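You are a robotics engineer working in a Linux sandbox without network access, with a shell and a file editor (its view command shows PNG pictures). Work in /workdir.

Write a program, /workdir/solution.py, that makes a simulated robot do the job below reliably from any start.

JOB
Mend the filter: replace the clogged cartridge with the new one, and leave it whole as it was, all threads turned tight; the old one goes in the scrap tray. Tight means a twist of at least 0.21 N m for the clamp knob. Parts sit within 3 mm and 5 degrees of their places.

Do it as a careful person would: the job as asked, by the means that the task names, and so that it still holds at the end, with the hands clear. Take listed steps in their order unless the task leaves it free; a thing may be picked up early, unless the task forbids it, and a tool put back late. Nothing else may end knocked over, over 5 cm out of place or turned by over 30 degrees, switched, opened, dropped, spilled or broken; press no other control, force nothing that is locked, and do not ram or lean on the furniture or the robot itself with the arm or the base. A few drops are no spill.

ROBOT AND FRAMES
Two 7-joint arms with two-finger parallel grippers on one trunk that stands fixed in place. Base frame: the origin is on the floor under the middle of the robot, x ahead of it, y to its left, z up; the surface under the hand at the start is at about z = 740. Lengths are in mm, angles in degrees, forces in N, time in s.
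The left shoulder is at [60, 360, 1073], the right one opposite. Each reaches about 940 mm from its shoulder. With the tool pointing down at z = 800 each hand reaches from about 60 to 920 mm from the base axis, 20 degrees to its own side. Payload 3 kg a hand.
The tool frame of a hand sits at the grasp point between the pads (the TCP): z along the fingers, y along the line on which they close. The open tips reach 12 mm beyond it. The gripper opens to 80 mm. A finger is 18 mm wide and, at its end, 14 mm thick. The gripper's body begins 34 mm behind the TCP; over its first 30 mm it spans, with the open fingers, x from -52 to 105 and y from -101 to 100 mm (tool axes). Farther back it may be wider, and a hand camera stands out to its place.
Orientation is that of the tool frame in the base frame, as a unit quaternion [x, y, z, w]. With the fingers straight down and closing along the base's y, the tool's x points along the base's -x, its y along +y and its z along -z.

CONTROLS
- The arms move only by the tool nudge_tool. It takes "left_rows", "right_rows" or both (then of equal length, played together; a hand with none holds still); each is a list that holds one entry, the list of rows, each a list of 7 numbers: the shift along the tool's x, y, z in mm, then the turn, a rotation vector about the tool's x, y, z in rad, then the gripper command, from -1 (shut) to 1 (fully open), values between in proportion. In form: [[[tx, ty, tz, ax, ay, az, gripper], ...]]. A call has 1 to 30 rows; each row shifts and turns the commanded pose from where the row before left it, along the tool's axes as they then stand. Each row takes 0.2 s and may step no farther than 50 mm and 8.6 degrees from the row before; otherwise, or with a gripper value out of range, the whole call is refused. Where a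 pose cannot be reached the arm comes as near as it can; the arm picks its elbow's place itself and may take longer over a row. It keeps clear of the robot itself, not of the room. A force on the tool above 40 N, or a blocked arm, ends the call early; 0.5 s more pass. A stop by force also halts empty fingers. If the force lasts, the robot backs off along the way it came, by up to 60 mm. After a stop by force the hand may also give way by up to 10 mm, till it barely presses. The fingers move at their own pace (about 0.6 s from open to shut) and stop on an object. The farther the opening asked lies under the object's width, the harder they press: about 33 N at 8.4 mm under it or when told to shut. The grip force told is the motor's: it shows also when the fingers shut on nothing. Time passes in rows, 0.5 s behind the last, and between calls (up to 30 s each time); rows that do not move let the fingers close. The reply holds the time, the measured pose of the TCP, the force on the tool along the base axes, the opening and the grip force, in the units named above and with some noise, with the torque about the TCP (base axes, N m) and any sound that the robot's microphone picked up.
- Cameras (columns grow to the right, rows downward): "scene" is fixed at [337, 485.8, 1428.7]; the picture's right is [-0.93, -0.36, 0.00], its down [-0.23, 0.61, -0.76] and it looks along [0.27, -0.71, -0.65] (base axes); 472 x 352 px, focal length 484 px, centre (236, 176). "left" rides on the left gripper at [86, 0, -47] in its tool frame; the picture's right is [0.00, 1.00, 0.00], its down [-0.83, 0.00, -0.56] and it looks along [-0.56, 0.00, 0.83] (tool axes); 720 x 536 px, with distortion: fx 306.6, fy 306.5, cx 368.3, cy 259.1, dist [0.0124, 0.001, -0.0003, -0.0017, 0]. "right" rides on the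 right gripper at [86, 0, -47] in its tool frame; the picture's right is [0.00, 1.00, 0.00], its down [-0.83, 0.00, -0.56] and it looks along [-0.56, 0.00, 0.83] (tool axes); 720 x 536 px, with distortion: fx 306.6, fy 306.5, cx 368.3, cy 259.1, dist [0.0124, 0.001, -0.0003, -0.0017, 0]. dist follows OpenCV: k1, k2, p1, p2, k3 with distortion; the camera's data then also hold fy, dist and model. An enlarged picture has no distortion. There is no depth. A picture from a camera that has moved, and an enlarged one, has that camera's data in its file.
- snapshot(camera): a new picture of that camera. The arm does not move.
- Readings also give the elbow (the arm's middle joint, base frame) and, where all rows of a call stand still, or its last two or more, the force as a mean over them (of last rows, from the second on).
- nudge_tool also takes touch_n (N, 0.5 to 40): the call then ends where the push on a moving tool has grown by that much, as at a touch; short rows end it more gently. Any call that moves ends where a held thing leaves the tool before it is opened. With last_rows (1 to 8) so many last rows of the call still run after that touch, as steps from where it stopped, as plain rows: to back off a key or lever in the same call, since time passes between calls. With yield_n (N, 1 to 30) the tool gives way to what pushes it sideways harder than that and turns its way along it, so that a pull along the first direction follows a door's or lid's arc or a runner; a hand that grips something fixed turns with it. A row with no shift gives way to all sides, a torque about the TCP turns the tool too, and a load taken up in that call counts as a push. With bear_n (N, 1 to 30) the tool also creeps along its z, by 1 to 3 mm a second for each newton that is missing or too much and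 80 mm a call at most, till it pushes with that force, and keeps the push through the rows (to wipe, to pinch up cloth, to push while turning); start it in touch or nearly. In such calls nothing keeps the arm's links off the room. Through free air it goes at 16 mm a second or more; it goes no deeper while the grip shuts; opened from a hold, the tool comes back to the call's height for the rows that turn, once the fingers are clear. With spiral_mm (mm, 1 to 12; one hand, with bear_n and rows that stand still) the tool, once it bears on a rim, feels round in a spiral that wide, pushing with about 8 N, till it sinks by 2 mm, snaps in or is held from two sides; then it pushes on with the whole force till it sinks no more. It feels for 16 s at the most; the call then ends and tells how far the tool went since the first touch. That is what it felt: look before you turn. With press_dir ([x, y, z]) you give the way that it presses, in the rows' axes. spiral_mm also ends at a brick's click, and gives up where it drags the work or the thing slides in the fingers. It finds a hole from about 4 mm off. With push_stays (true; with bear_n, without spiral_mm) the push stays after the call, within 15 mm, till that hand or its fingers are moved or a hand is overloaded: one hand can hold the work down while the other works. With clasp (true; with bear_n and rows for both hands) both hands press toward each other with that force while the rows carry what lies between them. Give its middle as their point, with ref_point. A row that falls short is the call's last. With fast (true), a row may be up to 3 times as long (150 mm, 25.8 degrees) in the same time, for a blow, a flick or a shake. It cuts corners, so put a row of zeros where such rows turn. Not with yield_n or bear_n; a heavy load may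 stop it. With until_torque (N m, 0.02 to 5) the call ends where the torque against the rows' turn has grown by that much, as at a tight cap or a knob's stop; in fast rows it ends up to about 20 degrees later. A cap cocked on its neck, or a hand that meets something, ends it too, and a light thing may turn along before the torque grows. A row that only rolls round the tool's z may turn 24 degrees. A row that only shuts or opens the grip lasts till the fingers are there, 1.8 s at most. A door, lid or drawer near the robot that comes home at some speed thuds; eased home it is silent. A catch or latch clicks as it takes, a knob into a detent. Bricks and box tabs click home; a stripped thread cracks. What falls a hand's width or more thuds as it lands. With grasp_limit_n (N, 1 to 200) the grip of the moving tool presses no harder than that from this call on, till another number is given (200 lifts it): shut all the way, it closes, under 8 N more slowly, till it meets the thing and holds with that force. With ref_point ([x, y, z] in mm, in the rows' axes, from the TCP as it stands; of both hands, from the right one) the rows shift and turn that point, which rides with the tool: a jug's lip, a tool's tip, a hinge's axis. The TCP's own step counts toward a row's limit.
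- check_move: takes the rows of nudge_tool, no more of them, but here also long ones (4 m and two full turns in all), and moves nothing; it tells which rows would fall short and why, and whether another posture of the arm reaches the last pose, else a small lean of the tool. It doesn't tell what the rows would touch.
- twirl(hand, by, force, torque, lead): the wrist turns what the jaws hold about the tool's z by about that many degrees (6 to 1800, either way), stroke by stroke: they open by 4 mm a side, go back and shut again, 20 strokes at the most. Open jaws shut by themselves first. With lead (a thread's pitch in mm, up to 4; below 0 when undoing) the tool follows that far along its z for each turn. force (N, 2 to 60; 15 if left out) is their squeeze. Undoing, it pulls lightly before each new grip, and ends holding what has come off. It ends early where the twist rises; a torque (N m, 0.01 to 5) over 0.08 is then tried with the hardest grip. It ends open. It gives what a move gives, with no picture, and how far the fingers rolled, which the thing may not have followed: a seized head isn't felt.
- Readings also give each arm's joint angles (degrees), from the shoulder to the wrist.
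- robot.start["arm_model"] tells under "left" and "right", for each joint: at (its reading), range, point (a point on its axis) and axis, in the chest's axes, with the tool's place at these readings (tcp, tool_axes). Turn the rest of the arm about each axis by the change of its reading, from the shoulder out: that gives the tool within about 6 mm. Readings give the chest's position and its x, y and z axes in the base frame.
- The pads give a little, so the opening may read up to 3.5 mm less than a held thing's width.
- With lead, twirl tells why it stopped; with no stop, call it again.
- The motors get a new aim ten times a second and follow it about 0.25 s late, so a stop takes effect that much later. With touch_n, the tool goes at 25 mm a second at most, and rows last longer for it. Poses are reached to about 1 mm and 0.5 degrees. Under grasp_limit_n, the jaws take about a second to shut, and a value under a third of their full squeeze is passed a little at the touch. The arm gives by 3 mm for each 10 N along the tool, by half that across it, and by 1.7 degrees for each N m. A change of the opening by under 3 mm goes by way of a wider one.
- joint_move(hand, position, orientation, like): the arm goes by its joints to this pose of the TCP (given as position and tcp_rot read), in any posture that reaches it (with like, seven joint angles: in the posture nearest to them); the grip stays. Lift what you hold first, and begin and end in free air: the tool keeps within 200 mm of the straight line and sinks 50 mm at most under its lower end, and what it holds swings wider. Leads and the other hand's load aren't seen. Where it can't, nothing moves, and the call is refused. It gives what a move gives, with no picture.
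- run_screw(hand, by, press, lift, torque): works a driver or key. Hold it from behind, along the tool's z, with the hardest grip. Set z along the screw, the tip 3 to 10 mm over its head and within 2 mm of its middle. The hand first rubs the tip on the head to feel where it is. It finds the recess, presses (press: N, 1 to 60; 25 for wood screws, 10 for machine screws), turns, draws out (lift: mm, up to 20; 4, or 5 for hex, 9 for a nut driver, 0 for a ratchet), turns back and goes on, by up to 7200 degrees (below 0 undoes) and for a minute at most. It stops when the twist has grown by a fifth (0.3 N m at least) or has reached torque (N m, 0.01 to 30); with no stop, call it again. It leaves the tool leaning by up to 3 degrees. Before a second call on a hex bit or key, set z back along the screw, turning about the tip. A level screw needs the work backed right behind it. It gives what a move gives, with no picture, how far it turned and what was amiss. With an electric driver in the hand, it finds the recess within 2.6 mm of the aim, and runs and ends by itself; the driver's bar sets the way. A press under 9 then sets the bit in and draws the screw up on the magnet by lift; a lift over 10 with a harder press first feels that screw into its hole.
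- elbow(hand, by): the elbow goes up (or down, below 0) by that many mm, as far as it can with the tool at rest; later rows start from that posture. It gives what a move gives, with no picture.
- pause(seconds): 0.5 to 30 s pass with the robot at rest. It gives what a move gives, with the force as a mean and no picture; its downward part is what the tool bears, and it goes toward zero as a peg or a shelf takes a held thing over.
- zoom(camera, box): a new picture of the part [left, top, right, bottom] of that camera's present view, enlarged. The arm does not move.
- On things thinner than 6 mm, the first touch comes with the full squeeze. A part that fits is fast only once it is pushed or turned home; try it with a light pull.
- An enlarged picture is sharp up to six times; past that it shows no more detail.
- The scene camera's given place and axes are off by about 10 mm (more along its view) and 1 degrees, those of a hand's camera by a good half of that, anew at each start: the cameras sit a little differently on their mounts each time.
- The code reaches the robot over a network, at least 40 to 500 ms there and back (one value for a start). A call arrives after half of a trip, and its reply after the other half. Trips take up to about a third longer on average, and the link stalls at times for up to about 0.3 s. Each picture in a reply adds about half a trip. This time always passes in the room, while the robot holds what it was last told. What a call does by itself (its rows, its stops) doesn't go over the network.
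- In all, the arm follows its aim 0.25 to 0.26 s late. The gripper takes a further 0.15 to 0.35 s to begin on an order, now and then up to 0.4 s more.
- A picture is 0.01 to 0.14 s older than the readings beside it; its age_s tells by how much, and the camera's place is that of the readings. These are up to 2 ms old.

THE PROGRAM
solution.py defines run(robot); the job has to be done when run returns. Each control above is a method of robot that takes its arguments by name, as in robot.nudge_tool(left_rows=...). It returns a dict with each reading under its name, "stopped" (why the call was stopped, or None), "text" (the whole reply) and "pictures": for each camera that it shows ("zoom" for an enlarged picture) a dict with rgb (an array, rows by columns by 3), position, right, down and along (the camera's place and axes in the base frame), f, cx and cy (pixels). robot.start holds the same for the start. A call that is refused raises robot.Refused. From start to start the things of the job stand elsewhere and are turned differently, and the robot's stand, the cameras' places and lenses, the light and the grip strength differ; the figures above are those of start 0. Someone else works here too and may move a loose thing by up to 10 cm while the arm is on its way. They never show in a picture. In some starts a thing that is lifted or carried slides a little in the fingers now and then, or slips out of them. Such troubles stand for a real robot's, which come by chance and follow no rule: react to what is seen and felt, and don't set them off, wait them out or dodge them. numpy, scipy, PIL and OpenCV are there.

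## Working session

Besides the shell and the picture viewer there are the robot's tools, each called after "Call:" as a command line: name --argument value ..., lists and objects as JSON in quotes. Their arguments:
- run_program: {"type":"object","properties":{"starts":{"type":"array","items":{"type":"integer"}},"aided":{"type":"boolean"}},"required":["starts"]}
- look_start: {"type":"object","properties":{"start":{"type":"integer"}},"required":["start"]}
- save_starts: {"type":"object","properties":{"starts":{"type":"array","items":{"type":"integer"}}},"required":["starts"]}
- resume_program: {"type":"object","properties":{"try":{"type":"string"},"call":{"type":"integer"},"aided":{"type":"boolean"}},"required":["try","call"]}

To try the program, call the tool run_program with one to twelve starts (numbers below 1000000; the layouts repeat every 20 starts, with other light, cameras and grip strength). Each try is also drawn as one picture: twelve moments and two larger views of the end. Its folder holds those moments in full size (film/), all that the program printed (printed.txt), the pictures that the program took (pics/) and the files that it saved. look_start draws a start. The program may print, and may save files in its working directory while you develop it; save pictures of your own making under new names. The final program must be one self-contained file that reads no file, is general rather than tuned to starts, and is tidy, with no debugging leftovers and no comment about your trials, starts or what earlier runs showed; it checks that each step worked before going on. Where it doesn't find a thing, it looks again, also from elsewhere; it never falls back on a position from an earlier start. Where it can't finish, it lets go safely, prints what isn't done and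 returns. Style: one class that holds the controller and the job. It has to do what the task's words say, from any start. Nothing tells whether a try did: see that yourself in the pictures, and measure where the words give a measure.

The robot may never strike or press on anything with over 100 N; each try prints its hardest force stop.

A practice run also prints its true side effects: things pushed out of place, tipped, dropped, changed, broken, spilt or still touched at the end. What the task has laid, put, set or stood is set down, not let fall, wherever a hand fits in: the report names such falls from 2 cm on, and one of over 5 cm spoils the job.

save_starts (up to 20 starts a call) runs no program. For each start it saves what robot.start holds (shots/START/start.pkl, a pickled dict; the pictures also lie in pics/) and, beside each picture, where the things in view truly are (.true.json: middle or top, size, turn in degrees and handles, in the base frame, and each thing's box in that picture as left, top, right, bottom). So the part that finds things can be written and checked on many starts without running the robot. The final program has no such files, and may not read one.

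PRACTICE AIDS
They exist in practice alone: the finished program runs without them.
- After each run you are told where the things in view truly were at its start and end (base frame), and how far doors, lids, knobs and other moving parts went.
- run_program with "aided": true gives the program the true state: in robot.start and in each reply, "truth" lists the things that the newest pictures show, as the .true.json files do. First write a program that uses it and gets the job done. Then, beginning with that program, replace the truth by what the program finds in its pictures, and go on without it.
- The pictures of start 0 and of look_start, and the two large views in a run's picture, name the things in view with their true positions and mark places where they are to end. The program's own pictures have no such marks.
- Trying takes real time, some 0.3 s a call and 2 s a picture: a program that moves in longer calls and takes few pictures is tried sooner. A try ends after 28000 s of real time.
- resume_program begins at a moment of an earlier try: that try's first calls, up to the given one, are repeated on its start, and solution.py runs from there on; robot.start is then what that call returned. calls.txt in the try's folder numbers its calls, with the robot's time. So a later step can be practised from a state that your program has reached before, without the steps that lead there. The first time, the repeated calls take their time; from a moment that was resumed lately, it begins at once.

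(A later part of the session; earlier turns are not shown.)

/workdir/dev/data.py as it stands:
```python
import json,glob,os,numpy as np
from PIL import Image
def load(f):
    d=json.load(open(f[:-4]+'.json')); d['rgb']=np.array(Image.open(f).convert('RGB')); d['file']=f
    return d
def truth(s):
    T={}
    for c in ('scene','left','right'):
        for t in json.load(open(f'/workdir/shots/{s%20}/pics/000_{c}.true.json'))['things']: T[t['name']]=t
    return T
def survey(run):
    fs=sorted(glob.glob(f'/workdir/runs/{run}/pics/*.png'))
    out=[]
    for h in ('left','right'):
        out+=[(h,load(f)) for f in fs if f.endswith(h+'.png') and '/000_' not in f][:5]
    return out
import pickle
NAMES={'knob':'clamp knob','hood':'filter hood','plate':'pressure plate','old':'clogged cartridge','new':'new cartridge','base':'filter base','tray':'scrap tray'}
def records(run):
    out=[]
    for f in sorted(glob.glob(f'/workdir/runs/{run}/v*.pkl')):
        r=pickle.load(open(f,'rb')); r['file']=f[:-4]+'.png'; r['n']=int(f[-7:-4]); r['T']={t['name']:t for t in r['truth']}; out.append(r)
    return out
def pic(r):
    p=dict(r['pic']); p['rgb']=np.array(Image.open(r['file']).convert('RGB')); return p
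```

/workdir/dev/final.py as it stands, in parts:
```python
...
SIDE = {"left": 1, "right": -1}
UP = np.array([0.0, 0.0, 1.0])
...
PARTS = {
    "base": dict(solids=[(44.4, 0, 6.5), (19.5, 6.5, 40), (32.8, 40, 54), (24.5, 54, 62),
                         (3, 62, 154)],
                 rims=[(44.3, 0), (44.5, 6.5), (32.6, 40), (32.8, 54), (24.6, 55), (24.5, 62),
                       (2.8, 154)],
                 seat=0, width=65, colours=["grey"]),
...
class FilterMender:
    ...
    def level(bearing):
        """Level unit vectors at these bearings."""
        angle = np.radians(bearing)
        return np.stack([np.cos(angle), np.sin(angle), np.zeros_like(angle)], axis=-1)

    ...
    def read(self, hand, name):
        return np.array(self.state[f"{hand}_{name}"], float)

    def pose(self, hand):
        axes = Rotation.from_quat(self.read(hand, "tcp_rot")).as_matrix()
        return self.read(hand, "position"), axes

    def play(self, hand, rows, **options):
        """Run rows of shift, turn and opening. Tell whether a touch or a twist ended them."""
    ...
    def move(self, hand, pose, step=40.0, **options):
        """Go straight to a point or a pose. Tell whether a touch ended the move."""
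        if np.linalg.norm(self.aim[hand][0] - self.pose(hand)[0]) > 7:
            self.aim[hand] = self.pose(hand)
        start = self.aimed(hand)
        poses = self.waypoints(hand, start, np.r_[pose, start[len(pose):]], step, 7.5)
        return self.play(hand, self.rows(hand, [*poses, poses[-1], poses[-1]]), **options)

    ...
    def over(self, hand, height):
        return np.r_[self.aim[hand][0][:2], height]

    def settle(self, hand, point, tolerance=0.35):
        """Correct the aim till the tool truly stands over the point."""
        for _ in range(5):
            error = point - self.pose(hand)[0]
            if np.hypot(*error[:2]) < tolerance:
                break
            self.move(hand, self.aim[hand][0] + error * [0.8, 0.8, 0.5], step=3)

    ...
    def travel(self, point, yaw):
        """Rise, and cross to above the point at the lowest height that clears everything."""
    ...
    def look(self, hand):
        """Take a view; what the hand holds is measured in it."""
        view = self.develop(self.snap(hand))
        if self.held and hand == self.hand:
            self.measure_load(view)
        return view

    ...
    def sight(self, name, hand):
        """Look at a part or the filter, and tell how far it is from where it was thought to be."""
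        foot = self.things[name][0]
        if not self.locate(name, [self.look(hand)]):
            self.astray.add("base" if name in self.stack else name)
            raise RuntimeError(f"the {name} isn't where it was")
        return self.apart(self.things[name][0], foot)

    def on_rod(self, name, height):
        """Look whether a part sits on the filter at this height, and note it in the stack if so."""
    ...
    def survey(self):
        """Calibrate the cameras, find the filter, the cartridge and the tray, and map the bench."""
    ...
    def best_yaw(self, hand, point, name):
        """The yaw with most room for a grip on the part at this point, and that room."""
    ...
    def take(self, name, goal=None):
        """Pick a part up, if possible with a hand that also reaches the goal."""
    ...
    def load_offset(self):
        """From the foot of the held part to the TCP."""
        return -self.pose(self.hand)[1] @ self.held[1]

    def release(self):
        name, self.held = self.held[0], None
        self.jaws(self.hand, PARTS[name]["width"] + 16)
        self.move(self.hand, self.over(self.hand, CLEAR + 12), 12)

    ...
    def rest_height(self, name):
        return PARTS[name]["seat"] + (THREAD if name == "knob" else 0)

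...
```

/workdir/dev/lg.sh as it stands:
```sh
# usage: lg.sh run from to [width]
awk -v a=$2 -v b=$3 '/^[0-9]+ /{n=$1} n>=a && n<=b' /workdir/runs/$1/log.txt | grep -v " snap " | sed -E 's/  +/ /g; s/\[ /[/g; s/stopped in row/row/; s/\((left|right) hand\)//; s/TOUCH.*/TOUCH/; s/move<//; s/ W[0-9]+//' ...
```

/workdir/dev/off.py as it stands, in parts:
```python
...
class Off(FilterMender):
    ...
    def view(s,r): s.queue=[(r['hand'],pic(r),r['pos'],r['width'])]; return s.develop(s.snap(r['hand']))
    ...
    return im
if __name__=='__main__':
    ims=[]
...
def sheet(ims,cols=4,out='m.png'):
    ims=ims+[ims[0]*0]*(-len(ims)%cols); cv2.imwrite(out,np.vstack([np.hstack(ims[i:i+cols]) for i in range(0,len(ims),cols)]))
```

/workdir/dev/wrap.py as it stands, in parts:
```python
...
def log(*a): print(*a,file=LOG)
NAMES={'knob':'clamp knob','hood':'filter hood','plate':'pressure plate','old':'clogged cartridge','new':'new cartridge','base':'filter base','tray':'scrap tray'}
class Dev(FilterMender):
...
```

View /workdir/dev/m.png

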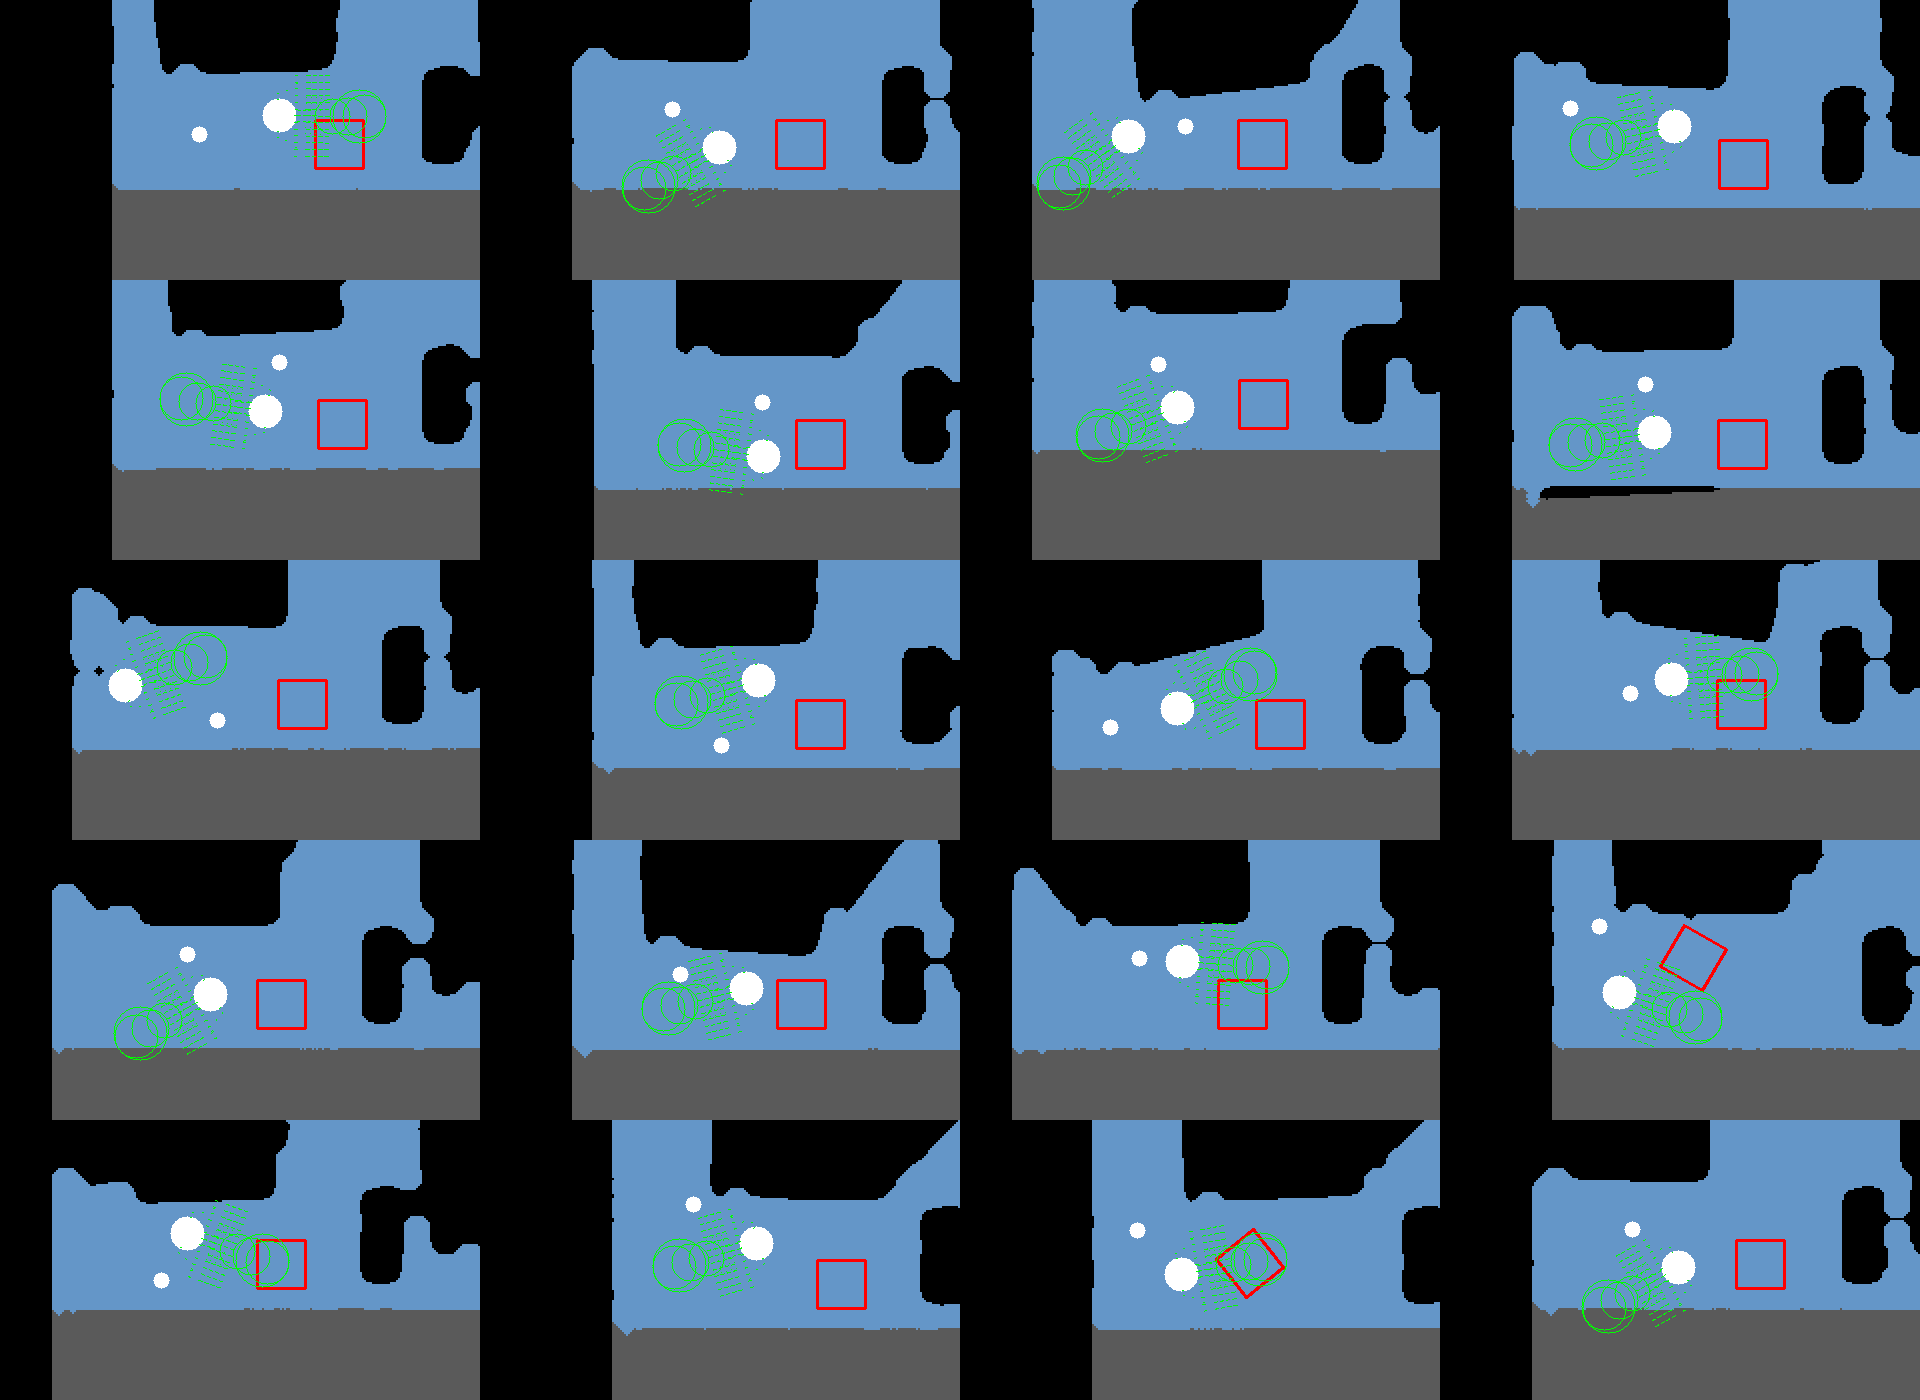

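```bash
cd /workdir/dev && cat > rr.py <<'E'
from off import *
import glob
from PIL import Image
def snaps(run):
    fs=sorted(glob.glob(f'/workdir/runs/{run}/s0*.pkl')); ps=[f for f in sorted(glob.glob(f'/workdir/runs/{run}/pics/*.png'),key=lambda f:int(f.split('/')[-1].split('_')[0])) if '/000_' not in f]
    ps=ps[len(ps)-len(fs):]
    return {int(f[-8:-4]):(f,p) for f,p in zip(fs,ps)}
def load(run,n):
    f,p=snaps(run)[n]; r=pickle.load(open(f,'rb')); r['file']=p
    m=Off([]); 
    if os.path.exists(f'/workdir/runs/{run}/survey.pkl'): m.__dict__.update(pickle.load(open(f'/workdir/runs/{run}/survey.pkl','rb')))
    m.__dict__.update(r['me']); r['T']={n:t for t in r['truth'] for n in NAMES if NAMES[n]==t['name']}
    return m,m.view(r),r
if __name__=='__main__':
    ims=[]
    for a in sys.argv[2:]:
        if '_' in a: run=a; continue
        im=cv2.imread(snaps(run)[int(a)][1]); im=cv2.resize(im,(640,476),interpolation=cv2.INTER_AREA); cv2.putText(im,f'{run} {a}',(5,20),0,0.6,(0,255,255),1); ims.append(im)
    sheet(ims,int(sys.argv[1]))
E
python3 rr.py 3 018_start13 97 149 147 018_start8 205 207 209
```

```text
(no output)
```

View /workdir/dev/m.png

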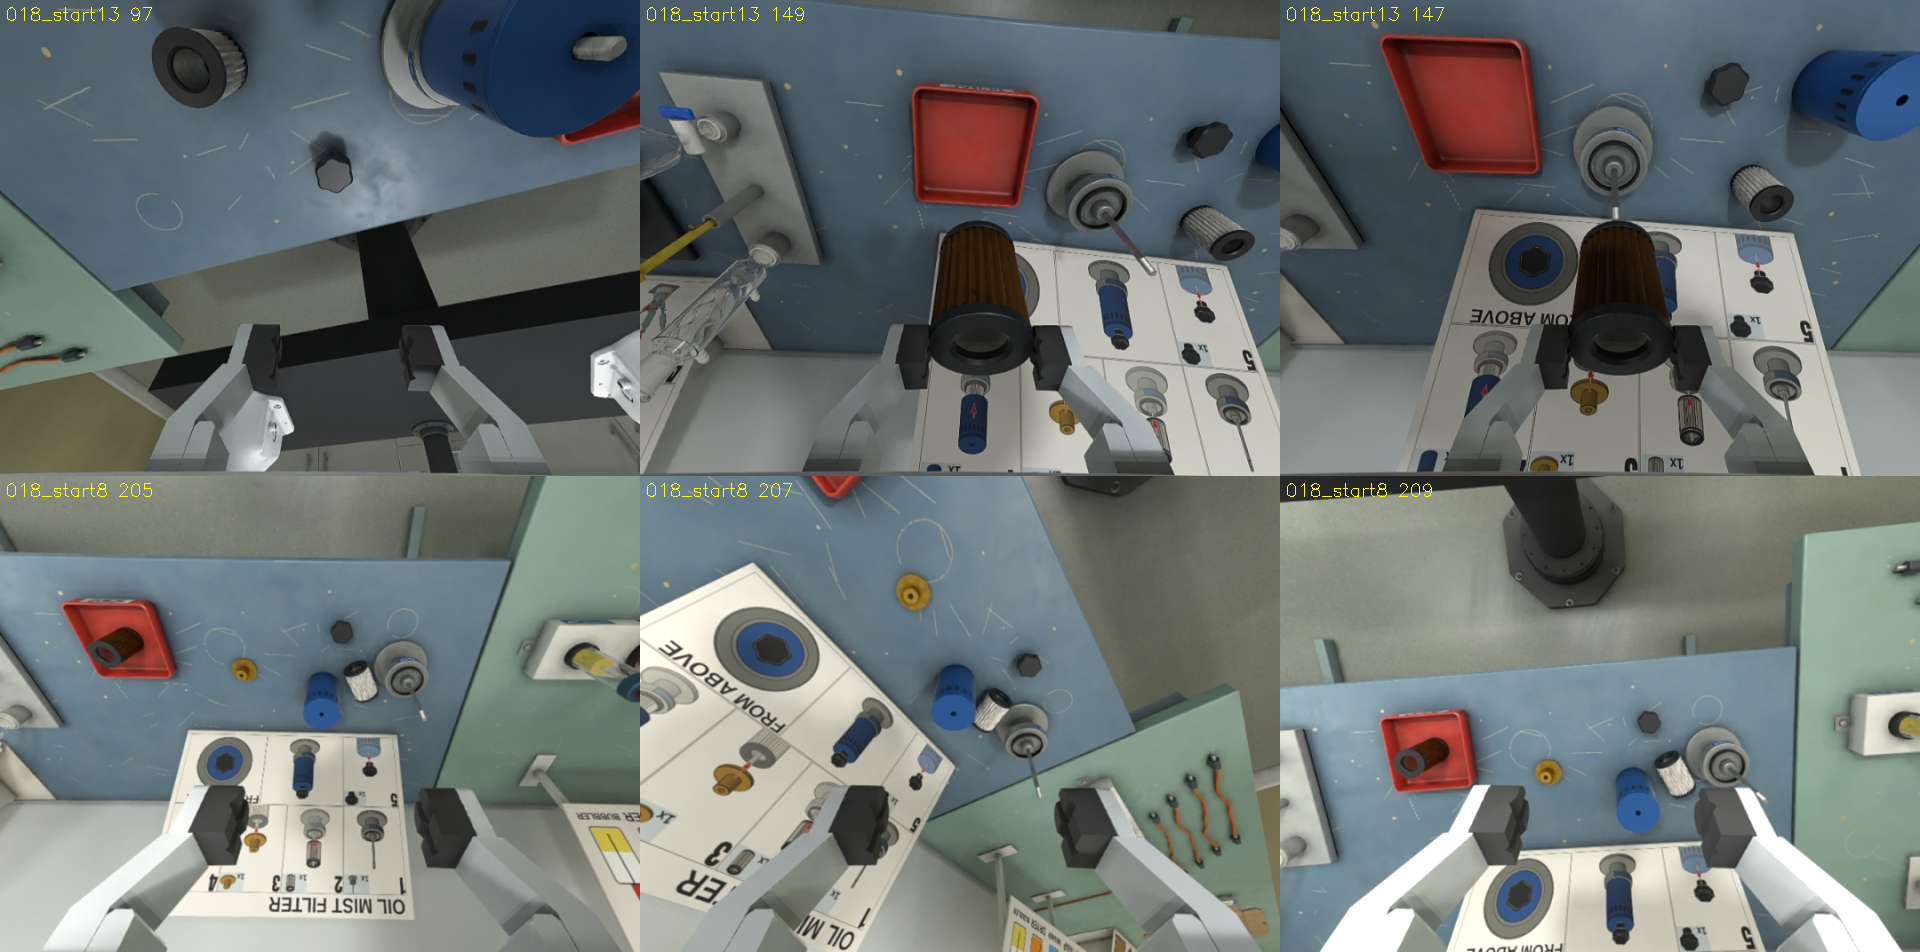

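```bash
cd /workdir/dev && sh lg.sh 018_start13 112 130 130; cat > res.py <<'E'
# usage: res.py run snapcall expfile  -> solution.py that resumes with the state at that snapshot
import sys,pickle,base64,zlib,numpy as np
run,n,exp=sys.argv[1:4]
d=pickle.load(open(f'/workdir/runs/{run}/survey.pkl','rb')); d={k:d[k] for k in('bench','room','tray','mounting','bench_tone')}
for k in('bench','room'): d[k]=np.round(d[k]).astype(np.int16)
d.update(pickle.load(open(f'/workdir/runs/{run}/s{int(n):04d}.pkl','rb'))['me'])
blob=base64.b64encode(zlib.compress(pickle.dumps(d))).decode()
open('/workdir/solution.py','w').write(open('final.py').read()+open('wrap.py').read()+f'\nimport base64,zlib\nSTATE=pickle.loads(zlib.decompress(base64.b64decode("{blob}")))\n'+open(exp).read())
E
```

```text
112 t284 take<remove r [552.7 -65.7 997.7] [1. 0.] F [-0.1 -0.3 -1.3] Tz 0.0 w 57.5
 match hood 0.89 0.94 OK [553.6 -65.7 924.6]
 load hood [-0.5 0. 73.1] ERR [0.6 -0.7 -0.4] tilt 0
114 t289 travel<lower r [485.8 139.9 997.5] [4. 0.] F [-0.3 0.3 -1.3] Tz 0.03 w 57.4
115 t296 lower<put r [485.7 140.3 851.3] [4. 0.] F [0.1 0.8 -1. ] Tz 0.02 w 57.4
116 t298 lower<put r [486.4 139.7 821.6] [4. 0.] F [0.3 -0.2 -1.9] Tz 0.03 w 57.4
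117 t301 lower<put r [485.8 140.6 812.5] [4. 0.] F [0.4 -0.4 -0.3] Tz 0.01 w 57.4 row 10 : TOUCH
 match hood 0.92 0.94 OK [486.6 140.1 739.4]
 load hood [-0.3 -0.4 73.1] ERR [-0.4 -0.9 -0.6] tilt 0
119 t302 jaws<release<put r [485.8 140.6 812.5] [4. 0.] F [-0.2 0.1 -0.3] Tz 0.0 w 72.5
120 t306 release<put r [486.8 140.4 937.1] [4. 0.] F [0. -0.1 0.3] Tz 0.01 w 72.5
 match hood 0.92 1.0 OK [486.3 140.1 740. ]
 locate hood True [486.3 140.1 740. ] ERR [-0.7 -0.9 0. ] tilt 0
STEP remove plate
122 t309 travel<take r [553.5 -65.8 936.2] [1. -0.] F [0.2 -0.2 -0.2] Tz 0.01 w 35.3
 match base old plate 0.79 0.98 OK [552.8 -65.5 740. ]
 locate plate True [552.8 -65.5 855. ] ERR [-0.2 -0.5 0. ] tilt 0
124 t310 take<remove r [553.5 -65.5 936.2] [1. -0.] F [-0.2 0.1 0.1] Tz -0.01 w 35.3
125 t314 feel<take r [553.3 -65.5 874.5] [1. -0.] F [-0.1 -0.1 -0.2] Tz 0.01 w 35.3
 match plate 0.9 1.0 OK [553.2 -65.4 855. ]
127 t316 jaws<grip<take r [553.3 -65.5 874.5] [1. -0.] F [-0.2 -0. 0.1] Tz -0.01 w 17.4
128 t318 take<remove r [553.3 -65.5 881. ] [1. -0.] F [0.1 0.1 -0.7] Tz -0.01 w 17.4
129 t321 take<remove r [553.2 -65.7 943.4] [1. -0.] F [-0.1 0.1 -0.7] Tz -0.02 w 17.4
 match plate 0.82 0.96 OK [553.2 -66.4 924. ]
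 load plate [-0.1 -0.7 19.4] ERR [0.2 -0.4 -0. ] tilt 0
```

```bash
cd /workdir/dev && cat > exp1.py <<'E'
def run(robot):
    s=Dev(robot); s.__dict__.update(STATE); hand=s.hand
    s.opening={h:float(s.read(h,'width')) for h in SIDE}
    rng=np.random.default_rng(1)
    def circle(radius,bear,roll=0):
        t=np.linspace(0,1,25); P=radius*np.minimum(1,3*np.minimum(t,1-t))[:,None]*s.level(t*1080+rng.uniform(0,360))
        s.play(hand,[[*d,0,0,0,0] for d in np.diff(P,axis=0)],bear_n=bear)
    def A(k): s.play(hand,[[0]*7]*3,bear_n=3,spiral_mm=3); log(s.state['text'][-300:].replace('\n',' | '))
    def B(k): circle(1.5+0.5*k,2)
    def C(k): circle(1.5+0.5*k,1)
    for name in ('plate','hood'):
        s.take(name)
        base=s.things['base'][0]; s.travel(base,s.best_yaw(hand,base+185*UP,name)[0])
        for off in (1.2,2.0,1.2):
          for meth in (B,C,A):
            s.sight('base',hand)
            foot=s.things['base'][0]+s.load_offset(); entry=foot+PARTS[name]['entry']*UP+off*s.level(rng.uniform(0,360))
            s.settle(hand,np.r_[entry[:2],s.pose(hand)[0][2]],0.5); s.move(hand,s.over(hand,entry[2]),5)
            seat=foot[2]+s.rest_height(name); zs=[]; t0=s.state['clock']; b0=s.T['filter base']['centre']
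            for k in range(5):
                s.move(hand,s.over(hand,seat-4),1.5,touch_n=3); zs.append(round(s.pose(hand)[0][2]-seat,1))
                if zs[-1]<2.5: break
                meth(k)
            s.look(hand); tb=s.T['filter base']
            log('RESULT',name,meth.__name__,off,zs,'time',round(s.state['clock']-t0),np.subtract(tb['centre'],b0),tb.get('tilt'))
            if (off,meth)==(1.2,A) and getattr(s,'second',0): s.second=0; break
            if off==2.0: s.second=1
            s.move(hand,s.over(hand,entry[2]+(3 if name=='plate' else 8)),3)
        s.release(); s.on_rod(name,s.rest_height(name))
E
python3 res.py 018_start13 123 exp1.py; sed -n 120,126p ../runs/018_start13/calls.txt
```

```text
120 305.8 s nudge_tool
121 306.0 s snapshot
122 308.6 s nudge_tool
123 308.9 s snapshot
124 310.4 s nudge_tool
125 314.2 s nudge_tool
126 314.4 s snapshot
```

Call:
resume_program --try "018_start13" --call 123 --aided true

```text
start 13: the program crashed; ended at 458 s after 62 calls; force stops 0; side effects: mf plate is still touched; picture: runs/019_start13/film.png
truly, at the start (base frame, mm): filter base middle [554.0, -66.0, 817.0], turned -143.0 degrees; new cartridge middle [590.0, 99.0, 770.0], turned 171.0 degrees; filter hood middle [554.0, -66.0, 839.0], turned -143.0 degrees; clamp knob middle [554.0, -66.0, 897.0], turned -143.0 degrees; scrap top [515.0, -205.0, 744.0], turned -90.0 degrees; yellow thermometer middle [580.0, -450.0, 861.0], turned -90.0 degrees; dropping funnel middle [502.0, -450.0, 846.0], turned -90.0 degrees; bulb condenser middle [666.0, -450.0, 850.0], turned -90.0 degrees; leaflet middle [744.0, -35.0, 873.0], turned -94.0 degrees; scrap tray middle [515.0, -205.0, 754.0], turned -90.0 degrees;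 glassware holder middle [580.0, -450.0, 782.0], turned -90.0 degrees
truly, at the end (base frame, mm): filter base middle [552.0, -69.0, 817.0], turned -133.0 degrees; new cartridge middle [590.0, 99.0, 770.0], turned 171.0 degrees; pressure plate middle [552.0, -69.0, 866.0], turned -135.0 degrees; filter hood middle [487.0, 140.0, 784.0], turned -136.0 degrees; clamp knob middle [485.0, 38.0, 754.0], turned -95.0 degrees; clogged cartridge middle [551.0, -69.0, 825.0], turned -132.0 degrees; scrap top [515.0, -205.0, 744.0], turned -90.0 degrees; scrap tray middle [515.0, -205.0, 754.0], turned -90.0 degrees; leaflet middle [744.0, -35.0, 873.0], turned -94.0 degrees; yellow thermometer middle [580.0, -450.0, 861.0], turned -90.0 degrees; dropping funnel middle [502.0, -450.0, 846.0], turned -90.0 degrees; bulb condenser middle [666.0, -450.0, 850.0], turned -90.0 degrees; glassware holder middle [580.0, -450.0, 782.0], turned -90.0 degrees; hose plug middle [305.0, 515.0, 747.0], turned -180.0 degrees; hose plug middle [350.0, 550.0, 747.0], turned -180.0 degrees
Traceback (most recent call last):
  File "solution.py", line 1211, in run
    meth(k)
    ~~~~^^^
  File "solution.py", line 1196, in A
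    def A(k): s.play(hand,[[0]*7]*3,bear_n=3,spiral_mm=3); log(s.state['text'][-300:].replace('\n',' | '))
              ~~~~~~^^^^^^^^^^^^^^^^^^^^^^^^^^^^^^^^^^^^^
  File "solution.py", line 178, in play
    raise RuntimeError(f"the {hand} hand was stopped: {stopped}")
RuntimeError: the right hand was stopped: stopped in row 3 (right hand): it sank and bears again, or is held from two sides; the commanded pose is now the measured one
```

```bash
cd /workdir/dev; grep RESULT ../runs/019_start13/log.txt; sh lg.sh 019_start13 10 62 150 | grep -v -e settle -e match
```

```text
RESULT plate B 1.2 [np.float64(-0.1)] time 7 [0. 0. 0.] 0
RESULT plate C 1.2 [np.float64(0.5)] time 7 [ 0.  0. -1.] 0
RESULT plate A 1.2 [np.float64(37.4), np.float64(-0.3)] time 27 [ 1. -1.  0.] 0
RESULT plate B 2.0 [np.float64(22.5), np.float64(0.1)] time 12 [ 0. -1.  0.] 0
RESULT plate C 2.0 [np.float64(37.9), np.float64(22.9), np.float64(0.1)] time 18 [-1.  1.  0.] 0
10 t321 take<run r [552.9 -65.5 944.1] [1. 0.] F [-0.3 -0.2 -0.6] Tz -0.03 w 17.2
 load plate [-0.3 -0.4 19.8] ERR [0.4 -0.9 0.3] tilt 0
12 t323 travel<run r [552.9 -65.4 944.1] [1. 0.] F [-0.1 0.1 -1. ] Tz -0.04 w 17.2
 load plate [-0.4 -0.5 19.8] ERR [0.4 -0.9 0.3] tilt 0
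 locate base True [552.7 -66. 740. ] ERR [-0.3 0. 0. ] tilt 0
18 t331 run<<module> r [551.4 -65.6 917.2] [1. 0.] F [0.1 -0.3 -1. ] Tz 0.01 w 17.2
19 t338 run<<module> r [551.9 -65.2 874.7] [1. 0.] F [-0.1 -0.4 0.6] Tz 0.01 w 17.2 row 30 : TOUCH
 load plate [-0.4 -0.6 19.8] ERR [0.4 -0.7 -0.1] tilt 0
RESULT plate B 1.2 [np.float64(-0.1)] time 7 [0. 0. 0.] 0
21 t343 run<<module> r [551.3 -65.5 920.7] [1. 0.] F [-0.1 0.2 -1. ] Tz 0.04 w 17.2
 load plate [-0.2 -0.2 19.5] ERR [-0.4 -0.7 0.2] tilt 0
 locate base True [551.8 -65.6 740. ] ERR [-1.2 0.4 0. ] tilt 0
26 t349 run<<module> r [552.8 -66. 917.6] [1. 0.] F [-0.1 -0.4 -0.7] Tz -0.01 w 17.2
27 t356 run<<module> r [552.6 -65.3 875. ] [1. 0.] F [0. -0.1 0.1] Tz 0.02 w 17.2 row 30 : TOUCH
 load plate [-0.2 -0.8 19.7] ERR [-0.1 -1. 0.3] tilt 0
RESULT plate C 1.2 [np.float64(0.5)] time 7 [0. 0. -1.] 0
29 t361 run<<module> r [552.5 -66. 920.8] [1. 0.] F [-0.1 0. -0.5] Tz 0.01 w 17.2
 load plate [-0.5 -0.1 19.7] ERR [0.1 -0.1 0.1] tilt 0
 locate base True [552.1 -65.6 740. ] ERR [-0.9 0.4 0. ] tilt 0
32 t364 run<<module> r [552.2 -64.5 918.4] [1. 0.] F [-0. -0.2 -0.5] Tz 0.02 w 17.2
33 t366 run<<module> r [552.5 -64.6 912.1] [1. 0.] F [-0.5 -0.1 -0.9] Tz 0.0 w 17.2 row 5 : TOUCH
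34 t390 A<run<<module> r [553.1 -68. 874.5] [1. 0.] F [-0. -0.1 1.3] Tz 0.0 w 17.1 the right tool went since the first touch: [0.5, -2.5, -0.5]
34.6, 125.8, 120.3, 40.4, 45.1, 3.4] | right_elbow: [152.4, -150.7, 1305.2] | right joints allow a turn about the tool's z of: [130.0, -230.0] | the r
35 t391 run<<module> r [553.2 -67.8 874.4] [1. 0.] F [1. 0.1 -0.6] Tz 0.0 w 17.1 row 2 : TOUCH
 load plate [-0.5 -0.6 19.3] ERR [-0.2 -0.4 0.1] tilt 0
RESULT plate A 1.2 [np.float64(37.4), np.float64(-0.3)] time 27 [1. -1. 0.] 0
37 t396 run<<module> r [552.7 -67.6 921.6] [1. -0.] F [0.1 -0.1 -0.6] Tz 0.03 w 17.1
 load plate [-0.3 -0.5 18.9] ERR [0. -0.2 0.7] tilt 0
 locate base True [553.1 -68.7 740. ] ERR [-0.9 -0.7 0. ] tilt 0
40 t399 run<<module> r [554.4 -68.8 918.2] [1. -0.] F [-0.1 -0.2 -0.8] Tz -0.01 w 17.1
41 t403 run<<module> r [553.9 -68.6 896.4] [1. -0.] F [0.2 0.4 -1. ] Tz -0.01 w 17.1 row 16 : TOUCH
42 t408 circle<B<run r [553.9 -69.1 880.2] [1. -0.] F [1.8 -0.6 -1. ] Tz -0.01 w 17.1
43 t410 run<<module> r [554. -69. 874.] [1. 0.] F [-1.1 -0.3 -0.2] Tz 0.01 w 17.1 row 6 : TOUCH
 load plate [0.1 -0.9 18.7] ERR [-1. -0.9 0.3] tilt 0
RESULT plate B 2.0 [np.float64(22.5), np.float64(0.1)] time 12 [0. -1. 0.] 0
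45 t415 run<<module> r [554. -68.7 920.4] [1. 0.] F [-0.1 -0.1 -0.6] Tz 0.02 w 17.1
 load plate [-0.1 -0.4 18.9] ERR [0.2 -0.1 0.5] tilt 0
 locate base True [553.8 -69.2 740. ] ERR [-0.2 -0.2 0. ] tilt 0
49 t420 run<<module> r [552.2 -67.9 917.6] [1. 0.] F [-0.1 -0. -0.8] Tz 0.03 w 17.1
50 t422 run<<module> r [552.5 -68.5 911.8] [1. 0.] F [1.4 0. -0.6] Tz -0.02 w 17.1 row 6 : TOUCH
51 t427 circle<C<run r [551.8 -68. 903.6] [1. 0.] F [0.9 -1.3 -0.8] Tz -0.06 w 17.1
52 t429 run<<module> r [552.2 -68.2 896.8] [1. 0.] F [0.6 -0.6 -1.9] Tz 0.0 w 17.1 row 7 : TOUCH
53 t435 circle<C<run r [551.5 -68.3 890.1] [1. 0.] F [2.1 -1.5 -0.4] Tz 0.01 w 17.1
54 t438 run<<module> r [551.5 -68. 874. ] [1. 0.] F [0.5 0.2 0.3] Tz 0.01 w 17.1 row 13 : TOUCH
 load plate [0.4 -0.7 18.5] ERR [-0.8 -0.7 0.5] tilt 0
RESULT plate C 2.0 [np.float64(37.9), np.float64(22.9), np.float64(0.1)] time 18 [-1. 1. 0.] 0
56 t443 run<<module> r [551. -68.4 921.3] [1. 0.] F [-0.1 -0.2 -0.8] Tz 0.02 w 17.1
 load plate [0.1 -0.4 18.9] ERR [-1. -0.8 0.4] tilt 0
 locate base True [551.7 -68.5 740. ] ERR [-0.3 -0.5 0. ] tilt 0
60 t448 run<<module> r [549.6 -68.9 918.2] [1. 0.] F [-0.3 0.1 -0.7] Tz -0.01 w 17.1
61 t450 run<<module> r [550.5 -69.2 912. ] [1. 0.] F [0.5 1.2 -1.3] Tz 0.03 w 17.1 row 7 : TOUCH
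62 t458 A<run<<module> r [551.2 -68.8 874.3] [1. 0.] F [0.5 0.4 -0.1] Tz 0.05 w 17.1 the right tool went since the first touch: [0.6, -0.1, -37.6] row
```

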